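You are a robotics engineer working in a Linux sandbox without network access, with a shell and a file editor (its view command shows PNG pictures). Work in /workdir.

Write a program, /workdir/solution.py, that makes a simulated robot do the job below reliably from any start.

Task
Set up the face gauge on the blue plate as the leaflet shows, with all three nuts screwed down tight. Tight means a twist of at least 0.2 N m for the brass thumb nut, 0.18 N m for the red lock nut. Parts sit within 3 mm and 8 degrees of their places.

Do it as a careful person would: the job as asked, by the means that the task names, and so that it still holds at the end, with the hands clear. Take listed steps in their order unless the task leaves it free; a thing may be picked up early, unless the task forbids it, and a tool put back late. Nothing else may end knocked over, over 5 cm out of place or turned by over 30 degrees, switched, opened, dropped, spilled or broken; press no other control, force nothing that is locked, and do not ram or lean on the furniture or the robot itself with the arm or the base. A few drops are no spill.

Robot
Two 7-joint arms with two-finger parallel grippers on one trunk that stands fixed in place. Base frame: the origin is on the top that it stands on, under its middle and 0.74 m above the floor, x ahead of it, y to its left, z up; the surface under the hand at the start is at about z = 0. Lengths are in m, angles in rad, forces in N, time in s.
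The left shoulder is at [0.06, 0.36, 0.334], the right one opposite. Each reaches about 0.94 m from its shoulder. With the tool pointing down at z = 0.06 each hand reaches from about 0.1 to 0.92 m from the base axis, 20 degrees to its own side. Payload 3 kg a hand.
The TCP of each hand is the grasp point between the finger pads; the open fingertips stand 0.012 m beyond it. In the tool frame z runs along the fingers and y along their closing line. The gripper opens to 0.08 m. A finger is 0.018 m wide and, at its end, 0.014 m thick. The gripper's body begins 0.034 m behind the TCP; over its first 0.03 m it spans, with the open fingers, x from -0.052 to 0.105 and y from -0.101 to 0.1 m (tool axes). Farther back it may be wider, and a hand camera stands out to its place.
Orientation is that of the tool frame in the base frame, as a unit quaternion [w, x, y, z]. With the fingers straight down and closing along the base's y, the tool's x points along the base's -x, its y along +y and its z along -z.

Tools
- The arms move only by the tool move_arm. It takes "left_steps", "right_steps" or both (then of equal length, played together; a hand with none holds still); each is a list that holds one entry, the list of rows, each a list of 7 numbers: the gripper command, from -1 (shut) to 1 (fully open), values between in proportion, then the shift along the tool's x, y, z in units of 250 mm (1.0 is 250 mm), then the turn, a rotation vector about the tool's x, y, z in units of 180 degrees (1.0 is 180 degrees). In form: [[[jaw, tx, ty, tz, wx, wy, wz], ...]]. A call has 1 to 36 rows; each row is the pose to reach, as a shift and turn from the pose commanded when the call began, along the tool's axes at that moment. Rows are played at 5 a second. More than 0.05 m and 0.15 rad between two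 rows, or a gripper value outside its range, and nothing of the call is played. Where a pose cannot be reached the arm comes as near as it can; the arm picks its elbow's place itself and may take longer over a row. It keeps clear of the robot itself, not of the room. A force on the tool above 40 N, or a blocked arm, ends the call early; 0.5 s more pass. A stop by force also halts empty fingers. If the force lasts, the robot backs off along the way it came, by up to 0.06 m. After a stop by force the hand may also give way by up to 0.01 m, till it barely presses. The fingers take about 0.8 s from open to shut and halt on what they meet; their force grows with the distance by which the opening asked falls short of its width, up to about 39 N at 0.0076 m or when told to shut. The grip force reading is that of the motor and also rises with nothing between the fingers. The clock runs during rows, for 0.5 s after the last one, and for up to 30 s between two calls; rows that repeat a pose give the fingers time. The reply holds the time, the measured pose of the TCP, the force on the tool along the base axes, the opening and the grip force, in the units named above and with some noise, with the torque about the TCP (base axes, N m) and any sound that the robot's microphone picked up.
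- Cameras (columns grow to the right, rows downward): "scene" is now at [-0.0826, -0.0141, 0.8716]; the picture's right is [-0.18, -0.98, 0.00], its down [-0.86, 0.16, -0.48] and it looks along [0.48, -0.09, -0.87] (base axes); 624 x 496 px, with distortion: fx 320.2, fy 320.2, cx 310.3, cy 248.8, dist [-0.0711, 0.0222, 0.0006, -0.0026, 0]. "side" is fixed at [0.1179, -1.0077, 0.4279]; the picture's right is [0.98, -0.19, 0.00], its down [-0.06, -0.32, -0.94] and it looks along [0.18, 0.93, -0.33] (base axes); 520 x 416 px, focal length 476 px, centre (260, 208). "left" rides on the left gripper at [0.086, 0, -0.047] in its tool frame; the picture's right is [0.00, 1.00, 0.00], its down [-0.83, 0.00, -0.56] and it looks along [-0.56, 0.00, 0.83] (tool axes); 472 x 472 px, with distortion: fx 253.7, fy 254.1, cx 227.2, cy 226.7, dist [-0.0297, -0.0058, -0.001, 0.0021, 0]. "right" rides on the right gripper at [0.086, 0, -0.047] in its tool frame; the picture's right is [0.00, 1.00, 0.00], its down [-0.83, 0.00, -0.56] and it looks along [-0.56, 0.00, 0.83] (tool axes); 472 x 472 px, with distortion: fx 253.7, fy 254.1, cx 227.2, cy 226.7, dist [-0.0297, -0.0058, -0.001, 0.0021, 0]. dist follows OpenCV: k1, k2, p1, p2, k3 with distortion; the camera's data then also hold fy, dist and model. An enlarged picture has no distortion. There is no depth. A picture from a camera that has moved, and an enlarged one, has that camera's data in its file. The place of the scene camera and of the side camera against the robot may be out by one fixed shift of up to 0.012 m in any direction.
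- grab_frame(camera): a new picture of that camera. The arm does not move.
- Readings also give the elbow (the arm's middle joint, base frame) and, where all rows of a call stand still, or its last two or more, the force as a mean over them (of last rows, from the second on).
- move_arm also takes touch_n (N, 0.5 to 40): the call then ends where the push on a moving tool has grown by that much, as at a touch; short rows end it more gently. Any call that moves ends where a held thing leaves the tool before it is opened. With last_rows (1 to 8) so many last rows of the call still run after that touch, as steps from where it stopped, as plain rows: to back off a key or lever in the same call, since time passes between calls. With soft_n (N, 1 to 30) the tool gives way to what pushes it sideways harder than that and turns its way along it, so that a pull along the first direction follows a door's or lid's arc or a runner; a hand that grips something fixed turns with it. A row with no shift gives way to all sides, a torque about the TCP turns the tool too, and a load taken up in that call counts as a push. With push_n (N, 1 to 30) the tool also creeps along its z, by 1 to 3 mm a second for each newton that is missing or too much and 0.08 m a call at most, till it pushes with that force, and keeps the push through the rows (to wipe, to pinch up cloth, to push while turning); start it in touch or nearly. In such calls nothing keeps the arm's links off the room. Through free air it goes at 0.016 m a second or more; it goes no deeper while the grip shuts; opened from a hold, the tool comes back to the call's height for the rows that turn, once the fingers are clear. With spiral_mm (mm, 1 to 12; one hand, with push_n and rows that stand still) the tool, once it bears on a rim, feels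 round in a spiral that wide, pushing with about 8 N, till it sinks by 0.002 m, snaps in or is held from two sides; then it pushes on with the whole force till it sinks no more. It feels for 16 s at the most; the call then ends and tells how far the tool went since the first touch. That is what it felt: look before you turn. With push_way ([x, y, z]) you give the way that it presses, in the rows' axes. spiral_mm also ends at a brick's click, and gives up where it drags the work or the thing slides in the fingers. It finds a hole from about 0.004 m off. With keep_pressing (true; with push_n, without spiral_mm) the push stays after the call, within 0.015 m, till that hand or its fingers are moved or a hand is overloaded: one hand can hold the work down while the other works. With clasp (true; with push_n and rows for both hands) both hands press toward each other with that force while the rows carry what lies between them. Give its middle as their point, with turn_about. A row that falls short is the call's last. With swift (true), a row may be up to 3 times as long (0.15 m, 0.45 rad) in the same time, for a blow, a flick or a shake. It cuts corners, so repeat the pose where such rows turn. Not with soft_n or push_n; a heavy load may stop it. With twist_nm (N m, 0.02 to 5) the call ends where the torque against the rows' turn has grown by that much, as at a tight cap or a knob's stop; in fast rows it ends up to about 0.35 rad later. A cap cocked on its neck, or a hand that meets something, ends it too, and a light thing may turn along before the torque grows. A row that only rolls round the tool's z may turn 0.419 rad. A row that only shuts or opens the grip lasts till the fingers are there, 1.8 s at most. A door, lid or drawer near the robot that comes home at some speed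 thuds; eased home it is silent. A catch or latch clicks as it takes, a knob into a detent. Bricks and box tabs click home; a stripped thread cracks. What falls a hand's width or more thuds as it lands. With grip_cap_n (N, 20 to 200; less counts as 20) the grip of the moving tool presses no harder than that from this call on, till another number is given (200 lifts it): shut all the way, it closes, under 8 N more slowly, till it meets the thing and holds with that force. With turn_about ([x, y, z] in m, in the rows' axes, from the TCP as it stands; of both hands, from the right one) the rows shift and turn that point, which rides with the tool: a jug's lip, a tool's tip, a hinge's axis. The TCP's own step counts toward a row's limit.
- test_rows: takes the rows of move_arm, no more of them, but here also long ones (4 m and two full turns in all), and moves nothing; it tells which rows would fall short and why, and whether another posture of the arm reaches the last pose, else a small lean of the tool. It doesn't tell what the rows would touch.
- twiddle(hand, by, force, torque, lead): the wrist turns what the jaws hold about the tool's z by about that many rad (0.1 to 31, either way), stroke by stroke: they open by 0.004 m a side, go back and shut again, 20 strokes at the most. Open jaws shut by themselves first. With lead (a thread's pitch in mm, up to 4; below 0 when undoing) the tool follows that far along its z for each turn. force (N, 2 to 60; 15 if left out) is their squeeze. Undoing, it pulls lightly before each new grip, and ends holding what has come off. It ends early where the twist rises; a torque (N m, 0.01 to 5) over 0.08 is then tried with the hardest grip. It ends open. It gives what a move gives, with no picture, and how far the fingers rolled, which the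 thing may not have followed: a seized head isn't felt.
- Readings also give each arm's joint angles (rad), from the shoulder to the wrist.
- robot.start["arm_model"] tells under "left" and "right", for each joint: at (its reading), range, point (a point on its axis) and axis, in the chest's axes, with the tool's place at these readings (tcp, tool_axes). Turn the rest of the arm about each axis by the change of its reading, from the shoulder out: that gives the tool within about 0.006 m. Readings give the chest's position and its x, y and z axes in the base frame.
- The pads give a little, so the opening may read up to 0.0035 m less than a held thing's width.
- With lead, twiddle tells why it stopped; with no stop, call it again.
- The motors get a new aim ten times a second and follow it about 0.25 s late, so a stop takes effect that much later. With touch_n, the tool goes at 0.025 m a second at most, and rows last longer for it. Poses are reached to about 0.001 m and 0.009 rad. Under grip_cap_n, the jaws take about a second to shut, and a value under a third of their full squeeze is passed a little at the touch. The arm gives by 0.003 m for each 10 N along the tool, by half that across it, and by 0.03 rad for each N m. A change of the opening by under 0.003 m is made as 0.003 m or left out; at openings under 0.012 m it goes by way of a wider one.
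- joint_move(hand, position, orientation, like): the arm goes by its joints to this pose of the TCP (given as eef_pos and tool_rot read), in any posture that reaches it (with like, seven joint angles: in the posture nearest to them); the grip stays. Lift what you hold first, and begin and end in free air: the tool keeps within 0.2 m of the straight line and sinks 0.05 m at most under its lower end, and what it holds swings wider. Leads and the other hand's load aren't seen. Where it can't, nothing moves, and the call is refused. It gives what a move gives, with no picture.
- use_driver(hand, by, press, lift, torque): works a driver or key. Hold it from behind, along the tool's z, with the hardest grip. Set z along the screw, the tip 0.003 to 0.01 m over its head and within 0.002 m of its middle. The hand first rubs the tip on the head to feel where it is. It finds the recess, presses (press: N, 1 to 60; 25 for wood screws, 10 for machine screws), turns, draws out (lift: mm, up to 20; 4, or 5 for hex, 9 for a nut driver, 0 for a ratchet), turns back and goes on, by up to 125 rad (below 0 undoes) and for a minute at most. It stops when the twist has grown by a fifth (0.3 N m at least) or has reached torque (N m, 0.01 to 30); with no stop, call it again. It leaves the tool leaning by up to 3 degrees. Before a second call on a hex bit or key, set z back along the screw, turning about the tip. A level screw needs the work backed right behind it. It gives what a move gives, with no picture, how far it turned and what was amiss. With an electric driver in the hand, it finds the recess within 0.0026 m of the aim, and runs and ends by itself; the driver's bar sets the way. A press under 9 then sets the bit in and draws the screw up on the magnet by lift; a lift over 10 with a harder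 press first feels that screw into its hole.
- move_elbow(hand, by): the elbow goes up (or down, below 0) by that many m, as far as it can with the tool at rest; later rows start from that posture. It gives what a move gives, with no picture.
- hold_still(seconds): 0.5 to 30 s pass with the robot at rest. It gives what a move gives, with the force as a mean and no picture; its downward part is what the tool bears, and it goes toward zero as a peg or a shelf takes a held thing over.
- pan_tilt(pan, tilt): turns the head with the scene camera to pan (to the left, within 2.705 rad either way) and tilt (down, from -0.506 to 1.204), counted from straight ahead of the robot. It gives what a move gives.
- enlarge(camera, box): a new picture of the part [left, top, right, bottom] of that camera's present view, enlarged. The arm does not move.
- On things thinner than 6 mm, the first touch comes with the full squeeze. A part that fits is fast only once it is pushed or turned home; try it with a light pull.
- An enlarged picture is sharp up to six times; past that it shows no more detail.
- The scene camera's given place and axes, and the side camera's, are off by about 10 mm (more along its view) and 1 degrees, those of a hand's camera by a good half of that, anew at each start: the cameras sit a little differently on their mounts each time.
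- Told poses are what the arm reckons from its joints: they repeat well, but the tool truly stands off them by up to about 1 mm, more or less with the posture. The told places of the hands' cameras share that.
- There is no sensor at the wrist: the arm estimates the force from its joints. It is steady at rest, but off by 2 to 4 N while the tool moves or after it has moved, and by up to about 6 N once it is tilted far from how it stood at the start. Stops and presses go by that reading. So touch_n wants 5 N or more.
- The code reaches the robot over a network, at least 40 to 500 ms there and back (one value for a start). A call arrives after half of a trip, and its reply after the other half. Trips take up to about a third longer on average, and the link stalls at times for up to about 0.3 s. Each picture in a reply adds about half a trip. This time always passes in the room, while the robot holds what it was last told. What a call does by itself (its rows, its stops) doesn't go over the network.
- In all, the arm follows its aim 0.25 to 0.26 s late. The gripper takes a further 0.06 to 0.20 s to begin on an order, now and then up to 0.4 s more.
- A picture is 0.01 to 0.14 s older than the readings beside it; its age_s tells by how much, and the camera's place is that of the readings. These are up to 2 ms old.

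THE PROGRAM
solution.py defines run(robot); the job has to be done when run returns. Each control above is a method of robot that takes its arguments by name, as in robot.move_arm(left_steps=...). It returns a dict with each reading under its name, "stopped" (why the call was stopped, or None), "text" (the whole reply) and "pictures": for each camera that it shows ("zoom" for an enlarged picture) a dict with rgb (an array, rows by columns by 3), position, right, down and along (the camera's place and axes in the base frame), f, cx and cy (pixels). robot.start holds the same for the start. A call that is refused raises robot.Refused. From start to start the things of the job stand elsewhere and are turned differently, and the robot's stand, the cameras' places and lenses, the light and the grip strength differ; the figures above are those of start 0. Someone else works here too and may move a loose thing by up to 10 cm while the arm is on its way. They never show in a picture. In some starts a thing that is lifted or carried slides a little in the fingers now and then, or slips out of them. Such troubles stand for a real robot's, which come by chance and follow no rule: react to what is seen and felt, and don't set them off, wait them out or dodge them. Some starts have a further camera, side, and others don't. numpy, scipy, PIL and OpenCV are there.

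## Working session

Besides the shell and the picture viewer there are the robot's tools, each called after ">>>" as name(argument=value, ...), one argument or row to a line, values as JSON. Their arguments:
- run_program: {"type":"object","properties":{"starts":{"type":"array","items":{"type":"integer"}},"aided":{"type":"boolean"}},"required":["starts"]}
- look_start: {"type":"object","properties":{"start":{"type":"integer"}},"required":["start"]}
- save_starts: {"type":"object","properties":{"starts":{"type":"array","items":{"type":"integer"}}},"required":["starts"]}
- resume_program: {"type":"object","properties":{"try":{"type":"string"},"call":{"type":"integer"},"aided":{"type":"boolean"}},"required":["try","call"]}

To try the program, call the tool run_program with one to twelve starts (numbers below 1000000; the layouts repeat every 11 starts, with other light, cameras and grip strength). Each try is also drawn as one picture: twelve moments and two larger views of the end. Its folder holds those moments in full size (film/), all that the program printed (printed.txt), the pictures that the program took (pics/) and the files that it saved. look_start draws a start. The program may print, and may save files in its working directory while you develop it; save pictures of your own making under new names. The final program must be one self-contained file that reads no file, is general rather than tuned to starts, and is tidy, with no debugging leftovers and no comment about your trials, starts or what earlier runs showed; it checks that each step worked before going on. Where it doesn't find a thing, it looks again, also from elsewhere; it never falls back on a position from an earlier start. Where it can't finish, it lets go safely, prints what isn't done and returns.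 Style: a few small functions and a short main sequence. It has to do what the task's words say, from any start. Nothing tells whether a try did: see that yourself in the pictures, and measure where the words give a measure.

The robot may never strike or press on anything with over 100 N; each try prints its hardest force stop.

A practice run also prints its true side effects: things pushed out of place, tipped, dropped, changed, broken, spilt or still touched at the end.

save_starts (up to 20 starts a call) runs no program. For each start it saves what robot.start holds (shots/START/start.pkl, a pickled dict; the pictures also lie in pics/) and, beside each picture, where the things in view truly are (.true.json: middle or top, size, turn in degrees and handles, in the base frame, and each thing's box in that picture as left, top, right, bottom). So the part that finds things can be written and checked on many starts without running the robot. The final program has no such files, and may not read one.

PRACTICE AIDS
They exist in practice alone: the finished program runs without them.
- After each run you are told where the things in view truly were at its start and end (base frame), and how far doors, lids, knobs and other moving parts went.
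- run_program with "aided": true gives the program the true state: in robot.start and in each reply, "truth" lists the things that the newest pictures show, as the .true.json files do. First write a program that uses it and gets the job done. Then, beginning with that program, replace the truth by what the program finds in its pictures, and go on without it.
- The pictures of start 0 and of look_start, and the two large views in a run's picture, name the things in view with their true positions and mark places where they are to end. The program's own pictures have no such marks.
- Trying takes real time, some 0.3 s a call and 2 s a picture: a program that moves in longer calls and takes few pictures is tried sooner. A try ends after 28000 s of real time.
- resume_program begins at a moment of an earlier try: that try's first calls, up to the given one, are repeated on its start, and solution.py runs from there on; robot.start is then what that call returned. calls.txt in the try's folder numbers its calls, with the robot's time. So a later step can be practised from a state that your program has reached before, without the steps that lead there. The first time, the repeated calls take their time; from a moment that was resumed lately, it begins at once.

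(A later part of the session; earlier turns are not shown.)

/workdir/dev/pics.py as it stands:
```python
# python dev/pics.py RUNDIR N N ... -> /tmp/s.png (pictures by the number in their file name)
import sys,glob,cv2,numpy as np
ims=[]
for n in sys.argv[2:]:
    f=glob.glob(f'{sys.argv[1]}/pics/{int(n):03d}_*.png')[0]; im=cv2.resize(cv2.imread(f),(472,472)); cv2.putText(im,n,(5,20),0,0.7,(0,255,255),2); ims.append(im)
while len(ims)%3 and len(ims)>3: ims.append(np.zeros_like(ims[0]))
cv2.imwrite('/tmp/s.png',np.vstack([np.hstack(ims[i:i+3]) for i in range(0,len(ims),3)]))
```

>>> run_program(
  starts=[4008,4007],
  aided=true,
)

```text
start 4008: the program crashed; ended at 295 s after 185 calls; force stops 0; side effects: none; picture: runs/033_start4008/film.png
truly, at the start (base frame, m): rest button middle [0.2, 0.225, 0.012], turned -22.0 degrees; rest button middle [0.34, 0.109, 0.006], turned 180.0 degrees; centring pilot middle [0.464, 0.08, 0.025], turned 108.0 degrees; green-banded ring middle [0.291, -0.201, 0.008], turned 55.0 degrees; riser sleeve middle [0.184, -0.266, 0.014], turned 94.0 degrees; strap clamp middle [0.383, -0.187, 0.006], turned -71.0 degrees; riser sleeve middle [0.266, -0.114, 0.014], turned 135.0 degrees; strap clamp middle [0.227, -0.319, 0.006], turned 92.0 degrees; square column middle [0.331, 0.202, 0.056], turned -92.0 degrees; dial gauge middle [0.469, -0.098, 0.015], turned 162.0 degrees; brass thumb nut middle [0.17, -0.024, 0.008], turned -26.0 degrees; brass thumb nut middle [0.073, -0.143, 0.008], turned 78.0 degrees; red lock nut middle [0.186, -0.087, 0.008], turned 54.0 degrees; leaflet middle [0.62, -0.124, 0.133], turned -89.0 degrees; dial stand middle [0.425, 0.19, 0.025], turned -90.0 degrees; pin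 rack middle [0.306, 0.218, 0.011], turned -92.0 degrees
truly, at the end (base frame, m): rest button middle [0.285, 0.007, 0.022], turned 99.0 degrees; rest button middle [0.285, -0.027, 0.022], turned 86.0 degrees; rest button middle [0.315, -0.01, 0.022], turned 4.0 degrees; centring pilot middle [0.295, -0.01, 0.032], turned 78.0 degrees; green-banded ring middle [0.291, -0.201, 0.008], turned 55.0 degrees; riser sleeve middle [0.184, -0.266, 0.014], turned 94.0 degrees; strap clamp middle [0.383, -0.187, 0.006], turned -71.0 degrees; riser sleeve middle [0.266, -0.114, 0.014], turned 135.0 degrees; strap clamp middle [0.227, -0.319, 0.006], turned 92.0 degrees; square column middle [0.331, 0.202, 0.056], turned -92.0 degrees; dial gauge middle [0.469, -0.098, 0.015], turned 162.0 degrees; brass thumb nut middle [0.17, -0.024, 0.008], turned -26.0 degrees; brass thumb nut middle [0.073, -0.143, 0.008], turned 78.0 degrees; red lock nut middle [0.186, -0.087, 0.008], turned 54.0 degrees; pin rack middle [0.306, 0.218, 0.011], turned -92.0 degrees; dial stand middle [0.425, 0.19, 0.025], turned -90.0 degrees
button: the other hand cannot come to the part
Traceback (most recent call last):
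  File "solution.py", line 2351, in run
    raise RuntimeError("experiment ends here")
RuntimeError: experiment ends here

start 4007: the program crashed; ended at 389 s after 217 calls; force stops 0; side effects: none; picture: runs/033_start4007/film.png
truly, at the start (base frame, m): rest button middle [0.128, 0.251, 0.012], turned -125.0 degrees; rest button middle [0.175, 0.032, 0.006], turned 90.0 degrees; rest button middle [0.398, -0.041, 0.012], turned -115.0 degrees; centring pilot middle [0.147, 0.086, 0.012], turned 90.0 degrees; green-banded ring middle [0.181, -0.348, 0.008], turned -165.0 degrees; riser sleeve middle [0.118, 0.12, 0.014], turned 168.0 degrees; strap clamp middle [0.231, -0.138, 0.006], turned 116.0 degrees; riser sleeve middle [0.14, -0.061, 0.014], turned 137.0 degrees; strap clamp middle [0.106, 0.021, 0.006], turned 146.0 degrees; square column middle [0.259, 0.277, 0.056], turned -84.0 degrees; dial gauge middle [0.344, 0.018, 0.042], turned 131.0 degrees; brass thumb nut middle [0.343, -0.113, 0.008], turned -173.0 degrees; brass thumb nut middle [0.194, -0.221, 0.008], turned 96.0 degrees; red lock nut middle [0.068, -0.187, 0.008], turned -3.0 degrees; leaflet middle [0.556, -0.109, 0.133], turned -97.0 degrees; dial stand middle [0.375, 0.24, 0.025], turned -90.0 degrees
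truly, at the end (base frame, m): rest button middle [0.235, 0.057, 0.022], turned 116.0 degrees; rest button middle [0.236, 0.023, 0.022], turned 101.0 degrees; rest button middle [0.264, 0.04, 0.022], turned -143.0 degrees; centring pilot middle [0.245, 0.04, 0.032], turned -141.0 degrees; green-banded ring middle [0.181, -0.348, 0.008], turned -165.0 degrees; riser sleeve middle [0.118, 0.12, 0.014], turned 168.0 degrees; strap clamp middle [0.231, -0.138, 0.006], turned 116.0 degrees; riser sleeve middle [0.14, -0.061, 0.014], turned 137.0 degrees; strap clamp middle [0.106, 0.021, 0.006], turned 146.0 degrees; square column middle [0.259, 0.277, 0.056], turned -84.0 degrees; dial gauge middle [0.344, 0.018, 0.042], turned 131.0 degrees; brass thumb nut middle [0.343, -0.113, 0.008], turned -173.0 degrees; brass thumb nut middle [0.194, -0.221, 0.008], turned 96.0 degrees; red lock nut middle [0.068, -0.187, 0.008], turned -3.0 degrees; dial stand middle [0.375, 0.24, 0.025], turned -90.0 degrees; pin rack middle [0.233, 0.29, 0.011], turned -84.0 degrees
Traceback (most recent call last):
  File "solution.py", line 2351, in run
    raise RuntimeError("experiment ends here")
RuntimeError: experiment ends here
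```

```bash
cd /workdir; for s in 4008 4007; do echo == $s; grep -E "WHY|hand over|offered|in hand|closed|hold |TROUBLE|deliver|relay" runs/033_start$s/log.txt | cut -c1-260 | tail -32; done; grep -h "cannot come" runs/0*/log.txt | wc -l
```

```text
== 4008
[  94| 24] hold button [0.2246, -0.0259, 0.012] right tcp [-0.0, 0.0, 13.5] z [0.0, 0.0, -1.0] x [-1.0, 0.0, -0.0] w 12 c 1.6 0.2175 0.008
[ 123| 26] closed right 10.8 of 12.06 36.8 [-0.4, -1.4, 0.5]
[ 129| 27] deliver 0.2899 tcp [-0.4, 0.0, 13.8] z [0.0, -0.0, -1.0] x [1.0, 0.0, 0.0] w 12 c 0.0
[ 147| 27] in hand 10 button 0.7248 1 [0.35, 0.54, -0.48, -0.01, -0.06, -0.02]
[ 182| 31] hold button [0.2009, 0.2255, 0.012] right tcp [-0.0, 0.0, 13.5] z [0.0, 0.0, -1.0] x [-1.0, 0.0, -0.0] w 12 c 1.6 0.2211 0.008
[ 205| 32] closed right 10.8 of 12.06 37.1 [-0.4, -0.6, 2.5]
[ 210| 33] deliver 0.3348 tcp [0.1, 0.3, 14.3] z [-0.01, -0.0, -1.0] x [0.5, -0.9, -0.0] w 12 c 0.0
[ 229| 33] in hand 15 button 0.6735 1 [0.86, 0.44, -0.55, -0.28, -0.07, 0.02]
[ 249| 35] relay (np.float64(9.815662383555606), 'tcp [0.0, -0.0, 13.5] z [-0.0, 0.0, -1.0] x [1.0, -0.0, -0.0] w 12 c 1.6')
[ 249| 35] hold button [0.34, 0.1089, 0.006] right tcp [-7.5, 0.0, -9.5] z [1.0, 0.0, 0.0] x [0.0, 0.0, -1.0] w 8 c 2.3 3.848 0.008
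[ 272| 36] closed right 6.8 of 7.9 37.1 [0.5, -1.6, 1.5]
[ 276| 36] deliver None tcp [6.6, 0.5, -9.4] z [-1.0, -0.0, -0.0] x [0.0, -0.0, -1.0] w 8 c 0.0
[ 280| 36] in hand 19 button 0.6503 1 [0.89, 0.07, -0.47, -0.0, 0.61, -0.02]
[ 280| 37] hand over tcp [6.0, 0.6, -8.6] z [-1.0, -0.0, 0.01] x [-0.0, -0.0, -1.0] w 8 c 0.0 tcp [-0.0, 0.0, 13.5] z [0.0, 0.0, -1.0] x [-1.0, 0.0, -0.0] w 12 c 1.6
[ 303| 42] in hand 20 button 0.6566 1 [0.42, 0.02, -0.12, -0.0, 0.54, 0.01]
[ 303| 43] WHY the other hand cannot come to the part crowding before 2.3447000980377197 after inf options 63 best gaps [323.7, 323.7, 90.8, 32.7, 28.5] axes -0.01 [-0.19, 0.02, 0.36, 0.0, 0.54, 0.0]
[ 303| 43] TROUBLE the other hand cannot come to the part
[ 303| 43] deliver None tcp [5.8, 0.6, -8.2] z [-1.0, -0.0, 0.02] x [-0.0, -0.0, -1.0] w 8 c 0.0
[ 306| 43] in hand 21 button 0.666 1 [0.14, -0.0, -0.08, -0.01, 0.11, -0.03]
[ 306| 43] hand over tcp [5.7, 0.6, -8.1] z [-1.0, -0.0, 0.02] x [-0.0, -0.0, -1.0] w 8 c 0.0 tcp [-0.0, 0.0, 15.5] z [0.0, 0.0, -1.0] x [-1.0, 0.0, -0.0] w 12 c 2.0
[ 322| 48] in hand 22 button 0.6659 1 [0.1, -0.0, -0.04, -0.01, 0.1, -0.02]
[ 331| 48] offered 23 0.7031 [0.46, 1.68, 0.34, 0.12, 0.14, -0.04]
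[ 340| 48] closed left 10.8 of 12.06 36.8 [-0.9, -1.5, 1.2]
[ 352| 49] deliver 0.4639 tcp [-0.1, -0.5, 15.3] z [-0.01, 0.0, -1.0] x [-1.0, -0.0, 0.0] w 12 c 0.0
[ 370| 49] in hand 25 button 0.7326 1 [0.89, -0.19, -0.69, 0.13, 1.18, -0.0]
[ 395| 57] hold pilot [0.4637, 0.0798, 0.0246] left tcp [-0.0, 0.0, 29.5] z [0.0, 0.0, -1.0] x [-1.0, 0.0, -0.0] w 24 c 1.2 0.0231 0.008
[ 420| 59] closed left 24.0 of 24.46 36.7 [0.3, -3.2, -0.5]
[ 426| 59] deliver 0.0556 tcp [0.0, -0.7, 29.6] z [0.0, -0.0, -1.0] x [0.9, -0.5, 0.0] w 24 c 0.0
[ 441| 60] in hand 30 pilot 0.8091 1 [0.07, 0.51, 0.37, 0.71, -0.15, -0.02]
== 4007
[  98| 24] hold button [0.3984, -0.0411, 0.012] left tcp [-0.0, 0.0, 13.5] z [0.0, 0.0, -1.0] x [-1.0, 0.0, -0.0] w 12 c 1.6 0.2601 0.008
[ 138| 26] closed left 10.9 of 12.06 34.5 [-1.0, 0.1, 3.0]
[ 143| 27] deliver 0.2538 tcp [-0.2, -0.5, 13.6] z [-0.0, 0.0, -1.0] x [-0.9, 0.5, 0.0] w 12 c 0.0
[ 157| 27] in hand 10 button 0.7692 1 [0.63, -0.29, -0.59, -0.05, 0.13, -0.01]
[ 237| 84] hold button [0.1292, 0.2516, 0.012] right tcp [-3.8, 0.0, 16.5] z [0.5, 0.0, -0.87] x [-0.9, 0.0, -0.5] w 12 c 2.5 3.0343 0.008
[ 292| 86] closed right 10.7 of 12.06 33.8 [0.4, -0.2, 1.6]
[ 296| 87] deliver 4.7382 tcp [1.9, -3.2, 16.0] z [-0.25, 0.43, -0.86] x [0.4, -0.8, -0.5] w 12 c 0.0
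[ 319| 87] in hand 15 button 0.7931 1 [-0.05, -0.0, -0.11, -0.17, 1.89, 0.12]
[ 340| 90] relay (np.float64(7.4149523640136215), 'tcp [0.0, -0.0, 13.5] z [-0.0, 0.0, -1.0] x [1.0, -0.0, -0.0] w 12 c 1.6')
[ 340| 90] hold button [0.1751, 0.0321, 0.006] left tcp [-7.5, 0.0, -9.5] z [1.0, 0.0, 0.0] x [0.0, 0.0, -1.0] w 8 c 2.3 1.5326 0.008
[ 370| 92] closed left 6.6 of 7.9 34.5 [-0.1, 1.0, -0.5]
[ 373| 92] deliver None tcp [7.6, 0.5, -9.2] z [-1.0, 0.0, 0.0] x [-0.0, 0.0, -1.0] w 8 c 0.0
[ 376| 92] in hand 19 button 0.7439 1 [1.34, -0.25, -0.94, -0.0, 0.9, -0.29]
[ 376| 93] hand over tcp [6.5, 0.2, -8.0] z [-1.0, 0.0, 0.02] x [-0.0, -0.0, -1.0] w 8 c 0.0 tcp [-0.0, 0.0, 15.5] z [0.0, 0.0, -1.0] x [-1.0, 0.0, -0.0] w 12 c 2.0
[ 396| 98] in hand 20 button 0.6856 1 [0.17, -0.03, 0.04, 0.0, 0.19, 0.05]
[ 409| 99] offered 21 0.7047 [-0.68, -0.39, 0.95, -0.16, 0.11, 0.03]
[ 419| 99] closed right 10.9 of 12.06 33.9 [1.6, 0.5, 0.0]
[ 430|100] deliver 0.1008 tcp [0.2, 0.1, 15.6] z [-0.0, -0.01, -1.0] x [-1.0, 0.0, 0.0] w 12 c 0.0
[ 445|100] in hand 23 button 0.7391 1 [1.01, -0.06, -0.87, 0.32, 0.88, -0.0]
[ 476|112] relay (np.float64(4.924958940515042), 'tcp [-0.0, 0.0, 29.5] z [0.0, 0.0, -1.0] x [-1.0, 0.0, -0.0] w 24 c 1.2')
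[ 476|112] hold pilot [0.1479, 0.0865, 0.0122] right tcp [3.0, 0.0, 4.3] z [-0.97, 0.0, 0.26] x [0.3, 0.0, 1.0] w 24 c 1.1 0.5878 0.008
[ 503|113] closed right 24.0 of 24.46 34.1 [0.6, -0.7, 0.4]
[ 507|113] deliver None tcp [2.8, -0.1, 4.6] z [-0.97, 0.0, 0.26] x [0.3, -0.0, 1.0] w 24 c 0.0
[ 510|113] in hand 27 pilot 0.7944 1 [0.25, -0.17, -0.34, -0.04, -0.08, 0.16]
[ 511|115] hand over tcp [2.4, 0.1, 4.4] z [-0.97, 0.0, 0.26] x [0.3, -0.0, 1.0] w 24 c 0.0 tcp [-0.0, 0.0, 29.5] z [0.0, 0.0, -1.0] x [-1.0, 0.0, -0.0] w 24 c 1.2
[ 537|119] in hand 28 pilot 0.8068 1 [-0.06, -0.06, 0.05, -0.01, 0.03, 0.03]
[ 552|120] offered 29 0.7342 [0.98, -0.1, -0.65, 0.06, -0.04, 0.2]
[ 563|120] closed left 24.0 of 24.46 33.9 [-0.8, 6.2, 2.0]
[ 579|121] deliver 0.5085 tcp [-0.2, -0.3, 29.6] z [-0.0, 0.0, -1.0] x [-1.0, -0.0, 0.0] w 24 c 0.0
[ 612|124] in hand 31 pilot 0.8393 1 [0.14, -0.13, 0.49, 0.11, 0.12, -0.02]
3
```

```bash
cd /workdir; ls runs/032_start4007/pics | sed -n 22,70p | tr '\n' ' '; cat runs/032_start4007/printed.txt; sed -n 60,260p runs/032_start4007/calls.txt | awk '{printf "%s %s %s; ", $1,int($2),substr($4,1,4)}' | cut -c1-3000
```

```text
015_zoom.png 020_zoom.json 020_zoom.png 024_zoom.json 024_zoom.png 028_zoom.json 028_zoom.png 036_zoom.json 036_zoom.png 040_zoom.json 040_zoom.png 043_zoom.json 043_zoom.png 052_zoom.json 052_zoom.png 070_zoom.json 070_zoom.png 072_zoom.json 072_zoom.png 084_zoom.json 084_zoom.png 087_zoom.json 087_zoom.png 097_zoom.json 097_zoom.png 117_zoom.json 117_zoom.png 119_zoom.json 119_zoom.png 131_zoom.json 131_zoom.png 133_zoom.json 133_zoom.png 142_zoom.json 142_zoom.png 158_zoom.json 158_zoom.png 160_zoom.json 160_zoom.png 163_zoom.json 163_zoom.png 165_zoom.json 165_zoom.png 168_zoom.json 168_zoom.png 173_zoom.json 173_zoom.png 188_zoom.json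 188_zoom.png button: the fingers did not close on the button
button: the fingers did not close on the button
button: the button is not where it was seen
button: the button is not where it was seen
button: the other hand cannot come to the part
button: the other hand cannot come to the part
button: the other hand cannot come to the part
pilot: the other hand cannot come to the part
The face gauge is set up and its three nuts are tight.
60 110 move; 61 111 move; 62 113 move; 63 119 move; 64 121 move; 65 122 move; 66 123 move; 67 124 hold; 68 124 enla; 69 126 hold; 70 126 enla; 71 159 join; 72 161 join; 73 165 join; 74 167 join; 75 168 join; 76 170 move; 77 171 hold; 78 171 enla; 79 173 test; 80 177 move; 81 178 move; 82 179 move; 83 180 move; 84 181 move; 85 183 move; 86 184 move; 87 185 move; 88 187 move; 89 190 join; 90 192 join; 91 194 join; 92 197 join; 93 200 move; 94 201 hold; 95 201 enla; 96 202 hold; 97 202 enla; 98 203 move; 99 204 move; 100 205 move; 101 206 move; 102 207 move; 103 209 move; 104 211 move; 105 212 move; 106 213 move; 107 214 hold; 108 214 enla; 109 215 hold; 110 215 enla; 111 220 join; 112 223 join; 113 228 join; 114 230 join; 115 233 join; 116 234 move; 117 235 hold; 118 235 enla; 119 240 move; 120 240 test; 121 243 move; 122 244 move; 123 245 move; 124 246 move; 125 247 move; 126 249 move; 127 250 move; 128 252 move; 129 254 move; 130 256 join; 131 257 hold; 132 257 enla; 133 259 hold; 134 259 enla; 135 261 join; 136 262 hold; 137 262 enla; 138 263 hold; 139 263 enla; 140 266 join; 141 267 hold; 142 267 enla; 143 272 join; 144 273 move; 145 274 hold; 146 274 enla; 147 280 move; 148 280 test; 149 283 move; 150 284 move; 151 285 move; 152 286 move; 153 287 move; 154 289 move; 155 291 move; 156 292 move; 157 294 move; 158 298 join; 159 299 hold; 160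 299 enla; 161 300 hold; 162 300 enla; 163 302 join; 164 304 hold; 165 304 enla; 166 305 hold; 167 305 enla; 168 307 join; 169 308 hold; 170 308 enla; 171 314 join; 172 315 move; 173 316 hold; 174 316 enla; 175 318 move; 176 321 join; 177 323 join; 178 324 hold; 179 324 enla; 180 325 hold; 181 325 enla; 182 328 join; 183 329 hold; 184 329 enla; 185 330 hold; 186 330 enla; 187 333 join; 188 334 hold; 189 334 enla; 190 340 join; 191 341 move; 192 342 hold; 193 342 enla; 194 344 move; 195 347 join; 196 348 hold; 197 348 enla; 198 350 hold; 199 350 enla; 200 353 join; 201 354 hold; 202 354 enla; 203 355 hold; 204 355 enla; 205 358 join; 206 359 hold; 207 359 enla; 208 367 join; 209 368 move; 210 369 hold; 211 369 enla; 212 370 test; 213 373 move; 214 374 move; 215 375 move; 216 376 move; 217 377 move; 218 380 move; 219 381 move; 220 382 move; 221 383 move; 222 384 hold; 223 384 enla; 224 392 join; 225 393 join; 226 395 join; 227 396 hold; 228 396 enla; 229 398 hold; 230 398 enla; 231 404 join; 232 405 hold; 233 405 enla; 234 406 hold; 235 406 enla; 236 413 join; 237 414 hold; 238 414 enla; 239 415 hold; 240 415 enla; 241 418 join; 242 419 join; 243 421 join; 244 422 move; 245 423 move; 246 424 move; 247 425 move; 248 426 move; 249 428 move; 250 429 move; 251 430 move; 252 431 move; 253 433 join; 254 434 move; 255 436 hold; 256 436 enla; 257 436 test; 258 439 move; 259 440 move; 260 441 move; 
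```

```bash
cd /workdir; ls runs/032_start4007/pics/*.png | sed -n 15,40p | xargs -n1 basename | tr '\n' ' '; python dev/pics.py runs/032_start4007 142 158 160 163 165 168 173 188 $(ls runs/032_start4007/pics/*.png | xargs -n1 basename | cut -c1-3 | awk '$1>188' | head -4)
```

```text
036_zoom.png 040_zoom.png 043_zoom.png 052_zoom.png 070_zoom.png 072_zoom.png 084_zoom.png 087_zoom.png 097_zoom.png 117_zoom.png 119_zoom.png 131_zoom.png 133_zoom.png 142_zoom.png 158_zoom.png 160_zoom.png 163_zoom.png 165_zoom.png 168_zoom.png 173_zoom.png 188_zoom.png 190_zoom.png 194_zoom.png 196_zoom.png 199_zoom.png 203_zoom.png 
```

View /tmp/s.png

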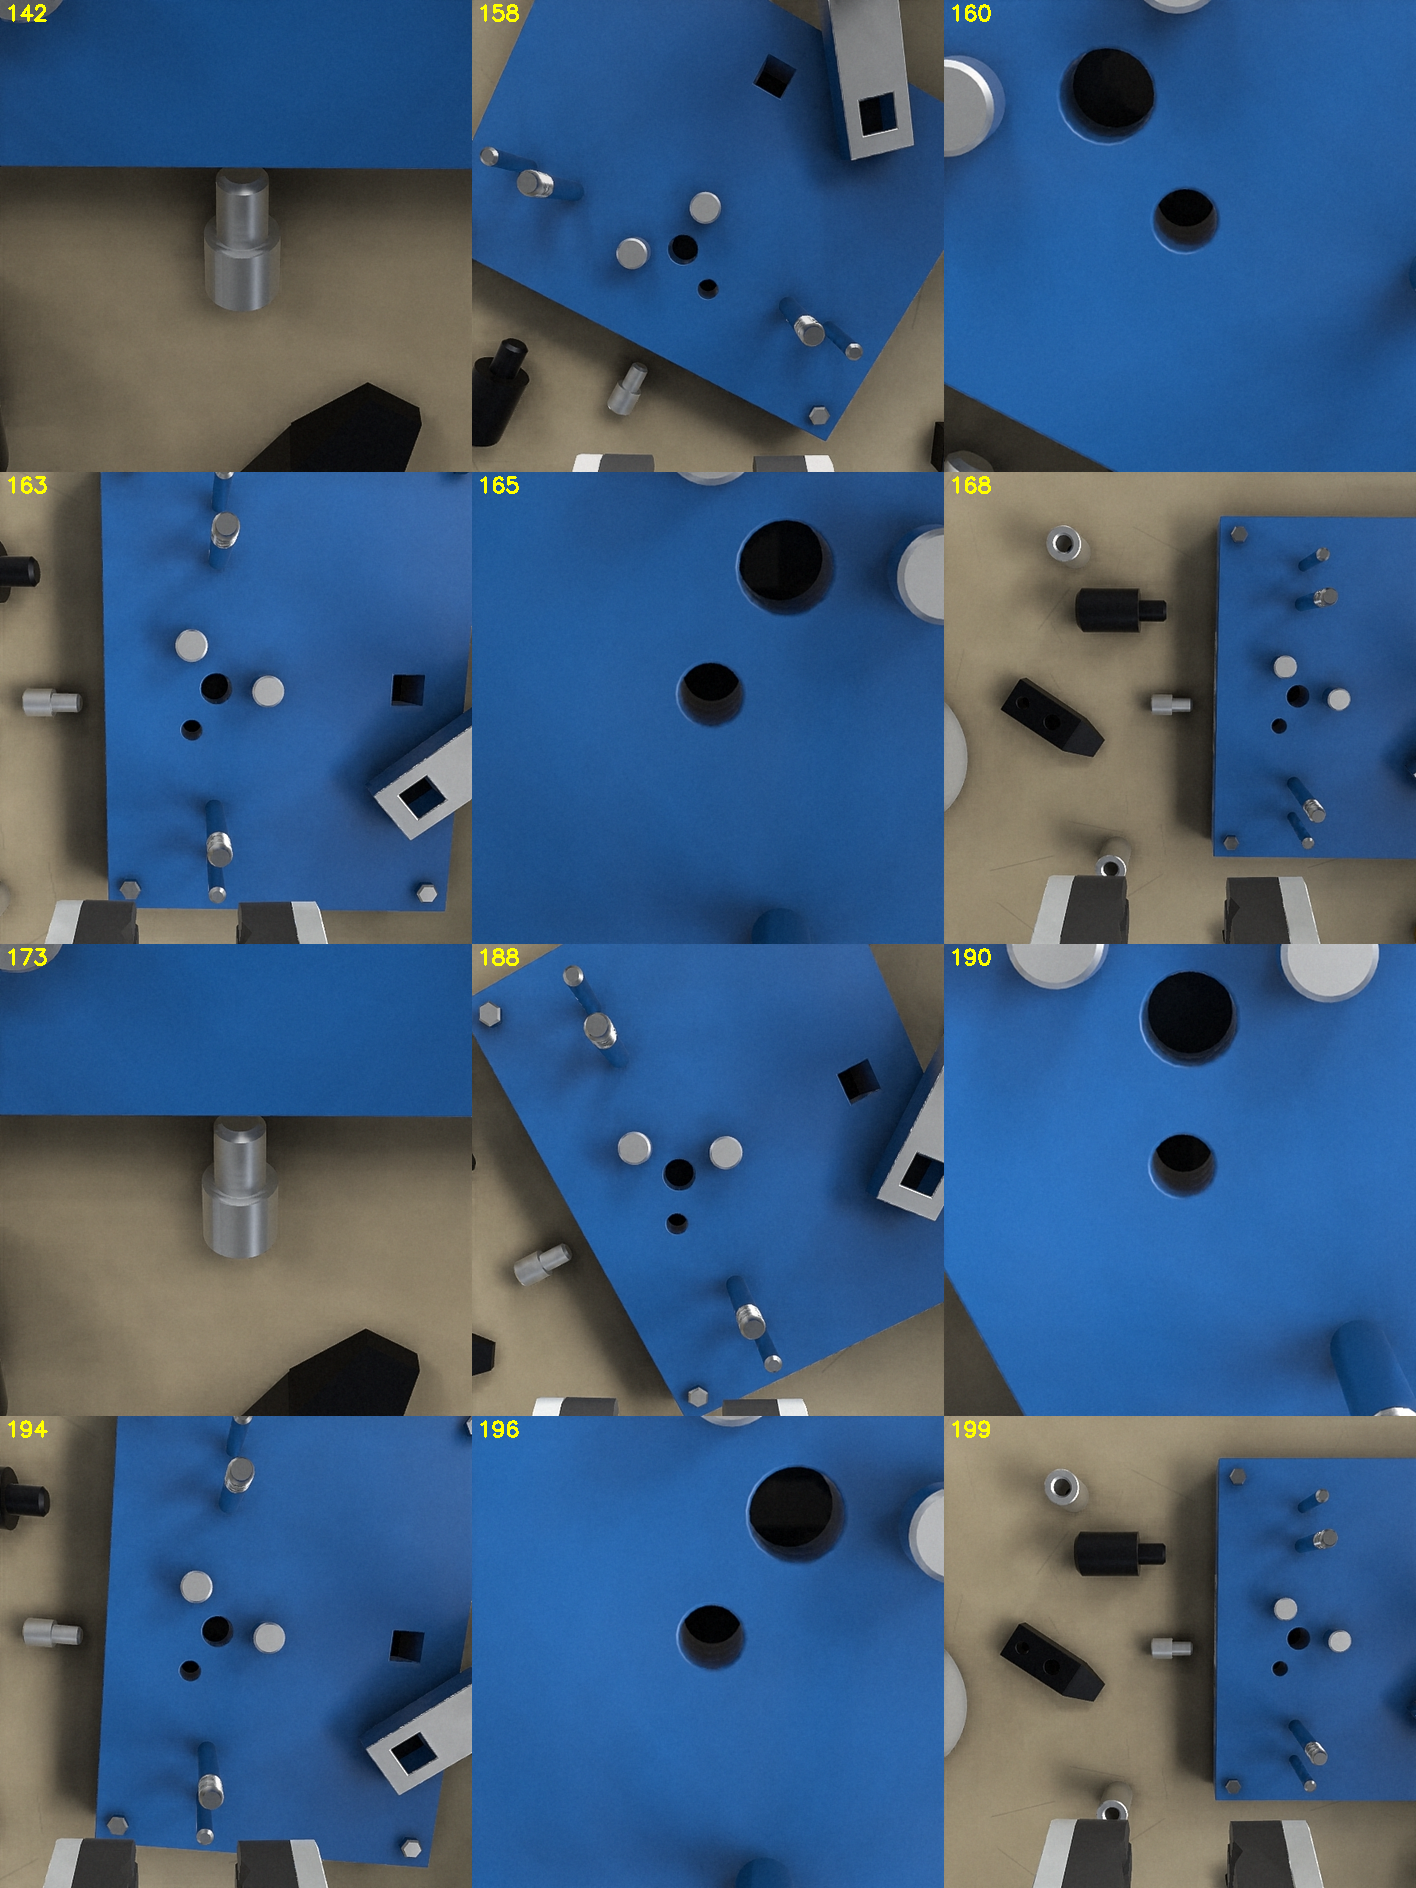

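```bash
cd /workdir; cat src/35_finding.py | sed -n 1,140p; cat dev/t42.py; cat runs/032_start4007/pics/142_zoom.json; ls runs/033_start4007 | head -60 | tr '\n' ' '
```

```text
# ---------------------------------------------------------------- finding things

BENCH = np.array([(-0.09, -0.45, 0), (0.2, -0.58, 0), (0.66, -0.58, 0), (0.66, 0.58, 0), (0.2, 0.58, 0), (-0.09, 0.45, 0)])
RESTING = np.array([0.02, 0.02, 0.0001, 0.001, 0.001, 0.3])
LEANING = np.array([0.02, 0.02, 0.003, 0.2, 0.2, 0.3])
BINS, BORDER = 8, 100


def ramp(value, zero, one):
    return np.clip((value - zero) / (one - zero), 0, 1)


def paints(rgb):
    """For each paint, how far each pixel has it; colours are judged against the table's."""
    red, green, blue = np.moveaxis(np.log(cv2.GaussianBlur(rgb.astype(np.float32), (0, 0), 1.0) + 8), -1, 0)
    warmth, light = red - blue, (red + green + blue) / 3
    table = (warmth > 0.08) & (warmth < 0.7) & (light > 3.7)
    if table.mean() < 0.02:
        table[:] = True
    warmth, light = warmth - np.median(warmth[table]), light - np.median(light[table])
    table = (table & (np.abs(warmth) < 0.1)).astype(np.float32)
    light = light - cv2.blur(light * table, (121, 121)) / (cv2.blur(table, (121, 121)) + 0.1)
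    cool = ramp(warmth, -0.07, -0.16)
    plain = cool * ramp(warmth, -0.8, -0.6)
    return {"blue": ramp(warmth, -0.7, -0.9), "red": ramp(red - green, 0.6, 0.9), "cool": cool,
            "brass": ramp(warmth, 0.3, 0.5) * ramp(red - green, 0.7, 0.5),
            "silver": np.maximum(plain * ramp(light, -0.55, -0.25), ramp(light, 0.08, 0.22) * ramp(warmth, 0.2, 0.05)),
            "grey": plain * ramp(light, -0.2, -0.4), "black": ramp(light, -0.6, -1.1) * ramp(warmth, 0.05, -0.1) * ramp(warmth, -1, -0.7)}


def on_bench(point):
    return cv2.pointPolygonTest(BENCH[:, :2].astype(np.float32), point[:2].tolist(), False) >= 0


def fill(mask, pixels, value):
    cv2.fillConvexPoly(mask, cv2.convexHull(np.clip(pixels, -1e4, 1e4).round().astype(np.int32)), value)


class Finder:
    """Searches one picture for things by their paint and outline, leaving out what is already accounted for."""

    def __init__(self, view, known=(), balls=()):
        scale = view.scale(view.on_level(view.size / 2, 0.02))
        self.sharp, self.view = view.reduced(4500 / scale), view.reduced(1400 / scale)
        view = self.view
        self.paints, self.known, self.close = paints(view.rgb), [], scale > 3000
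        # In a coarse picture, the usual way of lying is given the benefit of the doubt.
        self.doubt = 0.01 if self.close else 0.05
        self.open = np.zeros(view.rgb.shape[:2], np.uint8)
        ahead = (BENCH - view.pose[:3, 3]) @ view.pose[:3, 2] > 0.02
        fill(self.open, view.project(BENCH) if ahead.all() else box_corners([np.array([(0, 0), view.size])])[0], 1)
        self.open[:3] = self.open[-3:] = self.open[:, :3] = self.open[:, -3:] = 0
        for centre, radius in balls:
            if (centre - view.pose[:3, 3]) @ view.pose[:3, 2] > radius:
                cv2.circle(self.open, view.project(centre).round().astype(int), int(1.2 * radius * view.scale(centre)), 0, -1)
        self.padded = np.zeros((BINS, *np.add(self.open.shape, 2 * BORDER)), np.float32)
        self.strength = self.padded[:, BORDER:-BORDER, BORDER:-BORDER]
        gx, gy = view.slopes
        for i, a in enumerate(np.arange(BINS) * math.pi / BINS):
            c, s = math.cos(a), math.sin(a)
            across, aside = (np.sqrt(np.square(slope).sum(-1)) for slope in (gx * c + gy * s, gy * c - gx * s))
            self.strength[i] = cv2.dilate(saturate(np.maximum(across - aside, 0)), np.ones((3, 3))) * self.open
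        self.paints["mirror"] = np.square(self.strength.max(0))
        for shape, T in known:
            self.account_for(shape, T)

    def account_for(self, shape, T):
        """Takes a thing out of the search, but for its plain faces, before which other things may show."""
        taken = np.zeros_like(self.open)
        for i, corners in enumerate(apply(T, solid) for solid in shape.solids):
            if ((corners - self.view.pose[:3, 3]) @ self.view.pose[:3, 2]).min() > 0.01 and (i or shape is not PLATE):
                fill(taken, self.view.project(corners), 1)
                if shape is RACK:
                    fill(taken, self.view.project(corners[corners[:, 2] > 0.01]), 0)
        self.open &= 1 - cv2.dilate(taken, np.ones((25, 25) if shape is FOOT else (5, 5)))
        taken *= shape not in (RACK, STAND)
        for pixel in self.view.edges(shape, T, self.known)[1].round().astype(int):
            cv2.circle(taken, pixel, 3, 1, -1)
        self.strength[:, taken > 0] *= 0.2
        self.known.append((shape, T))

    def spots(self, kind):
        """The pixels at which a kind's paint stands out, the clearest first."""
        size = 1300 * {"dial": 0.007, "rack": 0.045, "ring": 0.014}.get(kind.name, 0.3 * kind.shape.radius)
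        paint = self.paints[kind.paint] * self.open
        thickness = cv2.GaussianBlur(paint, (0, 0), size) - cv2.blur(paint, (int(7 * size),) * 2)
        while thickness.max() > 0.05:
            spot = np.array(cv2.minMaxLoc(thickness)[3])
            cv2.circle(thickness, spot, int(2.5 * size), 0, -1)
            yield spot

    def samples(self, shape, T, covers=()):
        """Indices into the edge strengths for some points of a model's outline: direction, row and column."""
        _, pixels, normals = self.view.edges(shape, T, covers)
        stride = len(pixels) // 120 + 1
        bins = np.round(np.arctan2(normals[::stride, 1], normals[::stride, 0]) * BINS / math.pi).astype(int) % BINS
        return bins, *pixels[::stride, ::-1].round().astype(int).T

    def slide(self, shape, T, spot, margin):
        """Score and pose of the best match as a model slides to all the places where it covers a pixel, give or take a margin."""
        middle = apply(T, shape.middle)
        T = shift(*self.view.on_level(spot, middle[2]) - middle) @ T
        bins, v, u = self.samples(shape, T)
        if len(bins) < 8:
            return 0.0, T
        grow, step = round(margin * self.view.scale(T[:3, 3])), 1 + int(shape.radius > 0.02)
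        low, high = (np.clip(spot - edge([u, v], 1) + way * grow, -BORDER, BORDER) for edge, way in ((np.max, -1), (np.min, 1)))
        windows = sliding_window_view(self.padded, np.maximum(high - low, 0)[::-1] + 1, (1, 2))[..., ::step, ::step]
        scores = windows[bins, v + BORDER + low[1], u + BORDER + low[0]].sum(0) / (len(bins) + 12)
        _, score, _, offset = cv2.minMaxLoc(scores)
        return score, shift(*np.subtract(*self.view.on_level([spot + low + step * np.array(offset), spot], middle[2]))) @ T

    def levels(self, spot):
        """The heights that a thing seen at this pixel may rest on."""
        point = self.view.on_level(spot, PLATE_TOP)
        raised = any(shape in (PLATE, RACK) and shape.blocks(apply(inverse(T), [point - MM * Z]), Z)[0] for shape, T in self.known)
        return (0.0, PLATE_TOP) if raised else (0.0,)

    def candidates(self, kind, spot, margin=2 * MM):
        """Scored poses of a thing of this kind that shows at that pixel, give or take a margin."""
        rough = [(score, (level, rank), T) for level, (rank, up) in itertools.product(self.levels(spot), enumerate(kind.ups))
                 for score, T in (self.slide(kind.shape, kind.lying(up, yaw, level), spot, margin) for yaw in kind.yaws(up))]
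        rough.sort(key=lambda entry: -entry[0])
        firsts = {side: i for i, (_, side, _) in reversed(list(enumerate(rough)))}
        return [option for i in {*firsts.values(), 1, 2} if i < len(rough) and rough[i][0] > max(0.3, 0.7 * rough[0][0])
                for option in self.polished(kind, rough[i][2], self.doubt * sum(np.sign(rough[i][1]))) if self.has_room(kind, option[1])]

    def polished(self, kind, T, doubt):
        """Scored poses close to T: at rest on its level, and leaning if there is something to lean on."""
        options = [(self.fitted(kind.shape, T, RESTING), doubt)]
        if clearance(kind.shape, options[0][0], self.known) < 5 * MM:
            options.append((self.fitted(kind.shape, options[0][0], LEANING), 0.04 + doubt))
        return [(self.score(kind, T) - doubt, T) for T, doubt in options]

    def has_room(self, kind, T):
        return clearance(kind.shape, T, self.known) > -4 * MM

    def fitted(self, shape, T, slack):
# inspect regression: python dev/t42.py RUN START...
exec(open('/workdir/dev/tools.py').read()); load_src(); import re
OFFLINE=False
class R: pass
r=R(); r.start=pickle.load(open('shots/0/start.pkl','rb')); rng=np.random.default_rng(1)
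def from_state(s):
    b=Bench(r); del b.fixtures[UNSEEN_PARTS],b.fixtures[UNSEEN_LEAFLET]; b.plate=s['plate']; b.fixtures[PLATE]=b.fixtures[LABEL]=[b.plate]; b.fixtures[LEAFLET]=s['leaflet']
    for a in b.arms: a.joints=PARKED
    for k,T,seated in s['things']: b.things.append(Thing(KINDS[k],T)); b.things[-1].seated=seated
    return b
class Eye:
    def __init__(s,v): s.v=v; s.reply={'t':0}
    def look(s,*a,**k): return s.v
def hand_view(d,n):
    v=load_view(f'{d}/view_{n:03d}.pkl'); v.covers=[(fingers(round(v.width or 0.03,4)),v.tool)]; return v
if __name__=='__main__':
 for st in sys.argv[2:]:
  d=glob.glob(f'runs/{int(sys.argv[1]):03d}_start{st}')[0]; s=None; mid=None; out=[]; seen=set()
  for line in open(d+'/log.txt'):
    if m:=re.search(r'STATE .* (\d+)$',line): s=pickle.load(open(f'{d}/state_{m[1]}.pkl','rb')); mid=None
    if m:=re.search(r'\] hold ([a-z ]+) (\[.*?\])',line): mid=np.array(eval(m[2]))
    if (m:=re.search(r'\] inspect (\d+) ([a-z ]+) \[',line)) and s:
        v=hand_view(d,int(m[1])); kind=KINDS[m[2]]; c=v.on_level(v.size/2,0.01) if mid is None else mid
        key=(kind.name,*(c/0.01).round()); 
        if key in seen or c[2]>0.05: continue
        seen.add(key); res=[]
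        for trial in range(3):
            b=from_state(s); th=min(b.loose(kind),key=lambda t:np.linalg.norm(t.middle()-c),default=None)
            if th is None: th=Thing(kind,kind.lying(Z,0)); b.things.append(th)
            if trial: th.pose=kind.lying(kind.rests[rng.integers(len(kind.rests))],rng.uniform(0,6.3))
            if trial or np.linalg.norm(th.middle()-c)>0.005: th.pose=shift(*((c-th.middle())[:2]+bool(trial)*rng.uniform(-0.008,0.008,2)))@th.pose
            LOG=[]; log=lambda *a:LOG.append(a); t0=time.process_time()
            try: inspect(b,Eye(v),th)
            except Lost: pass
            sc=max(LOG[-1][3]); res.append((sc,th.middle(),th.pose[:3,2],th.pose[:3,0]*(kind.order==1)))
        bad=any(np.linalg.norm(x[1]-res[0][1])>0.001 or (x[2]@res[0][2] if kind.name not in('ring','sleeve') else abs(x[2]@res[0][2]))<0.98 or np.linalg.norm(x[3]-res[0][3])>0.1 for x in res)
        out.append(f'{m[1]}{kind.name[:2]}{int(100*res[0][0])}'+('' if res[0][2][2]>0.99 else f'({res[0][2][2]:.1f})'))
        if bad: print('  DIFF',st,m[1],kind.name,[(x[0],x[1].round(4).tolist(),x[2].round(2).tolist()) for x in res])
  print(st,' '.join(out),f'{time.process_time()-t0:.1f}s')
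{"position": [0.2916, 0.0311, 0.1408], "right": [0.0011, -1.0, -0.0032], "down": [-0.8289, -0.0027, 0.5594], "along": [-0.5594, 0.002, -0.8289], "f": 1134.2, "cx": 244.0, "cy": 99.6, "age_s": 0.092}calls.txt film film.png log.txt pics printed.txt solution.py state_109.pkl state_161.pkl state_217.pkl state_35.pkl state_69.pkl view_001.pkl view_002.pkl view_003.pkl view_004.pkl view_005.pkl view_006.pkl view_007.pkl view_008.pkl view_009.pkl view_010.pkl view_011.pkl view_012.pkl view_013.pkl view_014.pkl view_015.pkl view_016.pkl view_017.pkl view_018.pkl view_019.pkl view_020.pkl view_021.pkl view_022.pkl view_023.pkl view_024.pkl view_025.pkl view_026.pkl view_027.pkl view_028.pkl view_029.pkl view_030.pkl view_031.pkl view_032.pkl view_033.pkl 
```

```bash
cd /workdir; cat src/30_vision.py; grep -n "def look" -A22 src/40_arms.py; grep -n "def spans" -A6 src/40_arms.py
```

```text
# ---------------------------------------------------------------- pictures and edge matching

class View:
    """One undistorted picture with the pose of its camera."""

    def __init__(self, camera, picture, mount):
        self.camera, self.rgb = camera, np.asarray(picture["rgb"])
        self.f, self.centre = picture["f"], np.array([picture["cx"], picture["cy"]])
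        axes = Rotation.from_matrix(np.c_[picture["right"], picture["down"], picture["along"]]).as_matrix()
        self.told = pose(picture["position"], axes)
        self.pose = self.told @ mount
        self.size = np.array(self.rgb.shape[1::-1])
        self.covers, self.balls = [], []

    def slopes(self):
        """Gradients of the three colours over their local level: across the columns, then down the rows."""
        sharp, level = (cv2.GaussianBlur(self.rgb.astype(np.float32), (0, 0), blur) for blur in (0.9, 6))
        return [cv2.Sobel(sharp, -1, *order, scale=1 / 8) / (level + 25) for order in ((1, 0), (0, 1))]

    def reduced(self, factor):
        """The same picture with fewer pixels."""
        small = copy.copy(self)
        if factor < 0.9:
            vars(small).pop("slopes", None)
            small.rgb = cv2.resize(self.rgb, None, fx=factor, fy=factor, interpolation=cv2.INTER_AREA)
            small.f, small.centre = self.f * factor, (self.centre + 0.5) * factor - 0.5
            small.size = np.array(small.rgb.shape[1::-1])
        return small

    def within(self, frame):
        """The same picture, with its poses given in that frame."""
        local = copy.copy(self)
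        local.pose, local.covers = inverse(frame) @ self.pose, [(shape, inverse(frame) @ T) for shape, T in self.covers]
        return local

    def project(self, points):
        local = apply(inverse(self.pose), points)
        return self.centre + self.f * local[..., :2] / np.maximum(local[..., 2:], 1e-3)

    def rays(self, pixels):
        flat = (np.asarray(pixels, float) - self.centre) / self.f
        return unit(np.concatenate([flat, np.ones_like(flat[..., :1])], -1) @ self.pose[:3, :3].T)

    def on_level(self, pixels, z):
        rays = self.rays(pixels)
        return self.pose[:3, 3] + rays * (z - self.pose[2, 3]) / rays[..., 2:]

    def scale(self, point):
        """Pixels per metre at a point."""
        return self.f / max(1e-3, (point - self.pose[:3, 3]) @ self.pose[:3, 2])

    def inside(self, pixels, border=2):
        return ((pixels > border) & (pixels < self.size - 1 - border)).all(-1)

    def edges(self, shape, T, covers=()):
        """The model's edges that show: points in space, pixels and unit normals in the picture."""
        index = shape.outline(apply(inverse(T), self.pose[:3, 3]))
        points = apply(T, shape.points[index])
        pixels = self.project(points)
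        run = self.project(points + 0.1 * MM * shape.tangents[index] @ T[:3, :3].T) - pixels
        keep = self.inside(pixels) & (np.linalg.norm(run, axis=1) > 0.02 * MM * self.scale(T[:3, 3]))
        keep[keep] = unhidden(points[keep], self.pose[:3, 3], [*self.covers, *covers])
        return points[keep], pixels[keep], unit(run[keep] @ [[0, 1], [-1, 0]])

    def contrast(self, pixels, normals):
        """Strength of an edge with these normals at these pixels (rows: normals, columns: samples)."""
        u, v = np.moveaxis(pixels.astype(np.float32), -1, 0)
        gx, gy = (cv2.remap(slope, u, v, cv2.INTER_LINEAR) for slope in self.slopes)
        nx, ny = normals[:, None, None, 0], normals[:, None, None, 1]
        across, aside = np.linalg.norm(gx * nx + gy * ny, axis=-1), np.linalg.norm(gy * nx - gx * ny, axis=-1)
        return np.maximum(across - aside, 0)

    def match(self, shape, T, reach, covers=()):
        """For each model edge point, the picture's edge within reach pixels of it.

        Gives the points, the picture normals, the offsets along them and the weights."""
        points, pixels, normals = self.edges(shape, T, covers)
        if len(points) < 4:
            return points[:0], normals[:0], np.zeros(0), np.zeros(0)
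        steps = np.arange(-math.ceil(reach) - 1, math.ceil(reach) + 1.01, 0.5 if reach < 4 else 1.0)
        power = self.contrast(pixels[:, None] + steps[:, None] * normals[:, None], normals)
        before, here, after = power[:, :-2], power[:, 1:-1], power[:, 2:]
        merit = saturate(here) * ((here >= before) & (here > after)) * np.exp(-(steps[1:-1] / reach) ** 2)
        row, best = np.arange(len(points)), merit.argmax(1)
        bend = (before - 2 * here + after)[row, best]
        offset = steps[1 + best] + (steps[1] - steps[0]) * np.clip((after - before)[row, best] / (-2 * bend + 1e-9), -0.5, 0.5)
        return points, normals, offset, saturate(here[row, best]) * (merit[row, best] > 0)

    def sensitivity(self, points, normals, origin):
        """Pixels moved along the normals for a nudge of the points about origin."""
        local = apply(inverse(self.pose), points)
        depth = local[:, 2:]
        push = np.c_[normals, -(normals * local[:, :2]).sum(1, keepdims=True) / depth] * self.f / depth
        push = push @ self.pose[:3, :3].T
        return np.c_[push, np.cross(points - origin, push)]


def unhidden(points, eye, covers):
    """Which points none of the (shape, pose) pairs hides from the eye."""
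    clear, rays = np.ones(len(points), bool), unit(points - eye)
    for shape, T in covers:
        near = np.flatnonzero(np.linalg.norm(np.cross(apply(T, shape.middle) - eye, rays), axis=1) < shape.radius)
        if len(near):
            back = inverse(T)
            clear[near] &= ~shape.blocks(apply(back, points[near]), apply(back, eye))
    return clear


def saturate(power):
    return power ** 2 / (power ** 2 + 0.025 ** 2)


FREE = np.array([0.02, 0.02, 0.02, 0.3, 0.3, 0.3])


def fit(views, shape, T, slack=FREE, reaches=(10, 7, 5, 4, 3, 2, 2), covers=()):
    """The pose near T at which the model's edges lie on those of the pictures.

    slack tells how far each of the six parts of a nudge may be expected to go."""
    start = T
    for reach in reaches:
        stiffness = np.diag(1 / np.square(slack))
        normal, pull = stiffness.copy(), stiffness @ change(T, start)
        for view in views:
            points, normals, offsets, weights = view.match(shape, T, reach, covers)
            rows = view.sensitivity(points, normals, T[:3, 3])
            weights = weights / (1 + (offsets / (0.5 * reach)) ** 2) / (2 * reach)
            normal += rows.T @ (rows * weights[:, None])
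            pull += rows.T @ (offsets * weights)
        T = nudge(T, np.linalg.solve(normal, pull))
    return T


def support(views, shape, T, covers=(), reach=2.0):
    """The share of the model's edges that the pictures bear out."""
    found = [weights * np.exp(-(offsets / reach) ** 2)
             for _, _, offsets, weights in (view.match(shape, T, reach, covers) for view in views)]
    found = np.concatenate(found)
    return found.sum() / (len(found) + 5)


UPRIGHT = np.array([0.02, 0.02, 0.0003, 0.002, 0.002, 0.3])
PLATE_MARKS = np.array([(x, y, 0) for x in (-0.04, 0.09) for y in (-0.08, 0.08)])


def sight_plate(view, guess):
    """The plate's pose as one picture has it, from a guess that may be out by centimetres."""
    tries = []
    for dx, dy in itertools.product((0, -0.008, 0.008), repeat=2):
        T = fit([view], PLATE, shift(dx, dy) @ guess, UPRIGHT + 0.005, (14, 12, 10, 7, 5))
        T = fit([view], PLATE, T, reaches=(5, 4, 3, 2, 2))
        tries.append((support([view], PLATE, T), T))
        if tries[-1][0] > 0.55:
            break
    return max(tries, key=lambda entry: entry[0])


def solve_mounts(sightings, plate):
    """The plate's pose and the cameras' mounts that best agree with (view, plate pose seen) pairs."""
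    cameras = sorted({view.camera for view, _ in sightings})
    seen = [apply(inverse(view.pose) @ T, PLATE_MARKS) for view, T in sightings]

    def unpack(x):
        return nudge(plate, x[:6]), {name: nudge(np.eye(4), step) for name, step in zip(cameras, x[6:].reshape(-1, 6))}

    def errors(x):
        T, mounts = unpack(x)
        misses = [apply(view.told @ mounts[view.camera], marks) - apply(T, PLATE_MARKS)
                  for (view, _), marks in zip(sightings, seen)]
        priors = x[6:].reshape(-1, 6) / [0.005, 0.005, 0.005, 0.01, 0.01, 0.01]
        return np.r_[np.ravel(misses) / (0.5 * MM), priors.ravel(), (T[2, 3] - PLATE_TOP) / (0.3 * MM), T[:2, 2] / 0.001]

    result = least_squares(errors, np.zeros(6 + 6 * len(cameras)), x_scale=0.01, loss="soft_l1")
    log("mounts", (result.x[6:].reshape(-1, 6) / [MM, MM, MM, DEG, DEG, DEG]).round(2), "rms", result.fun[:12 * len(seen)].std() * 0.5)  # DEBUG
    return unpack(result.x)
208:    def look(self, points, border=0.01):
209-        """An enlarged picture of these points by the hand's camera."""
210-        self.read(self.robot.hold_still(seconds=0.5))
211-        lens = {**self.robot.start["pictures"][self.name], **camera_data(self.tool @ LENS)}
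212-        box = frame_box(View(self.name, lens, self.mount), points, border)
213-        picture = self.robot.enlarge(camera=self.name, box=box)["pictures"]["zoom"]
214-        # The camera's axes are told with more digits than the tool's, so the tool's turn is taken from them.
215-        self.tool[:3, :3] = View(self.name, picture, self.mount).told[:3, :3] @ LENS[:3, :3].T
216-        view = View(self.name, {**picture, **camera_data(self.tool @ LENS)}, self.mount)
217-        view.tool, view.covers = self.tool.copy(), [(fingers(round(self.width, 4)), self.tool.copy())]
218-        record(view)  # DEBUG
219-        return view
220-
221-
222-ALL_LINKS = np.r_[BALL_LINK, np.full(len(HAND_BALLS), 7)]
223-ALL_RADII = np.r_[BALL_RADIUS, HAND_BALLS[:, 3]]
224-
225-
226-@functools.lru_cache(maxsize=64)
227-def hand_corners(opening):
228-    return box_corners(hand_boxes(opening + 4 * MM)).reshape(-1, 3)
229-
230-
118:    def spans(self, width):
119-        """Whether the jaws stand as they do on a thing of that width; the pads give a little."""
120-        return width - 4.2 * MM < self.width < width + 2.5 * MM
121-
122-    def frames(self, joints):
123-        return self.foot @ self.mirror @ link_frames(joints) @ self.mirror
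124-
```

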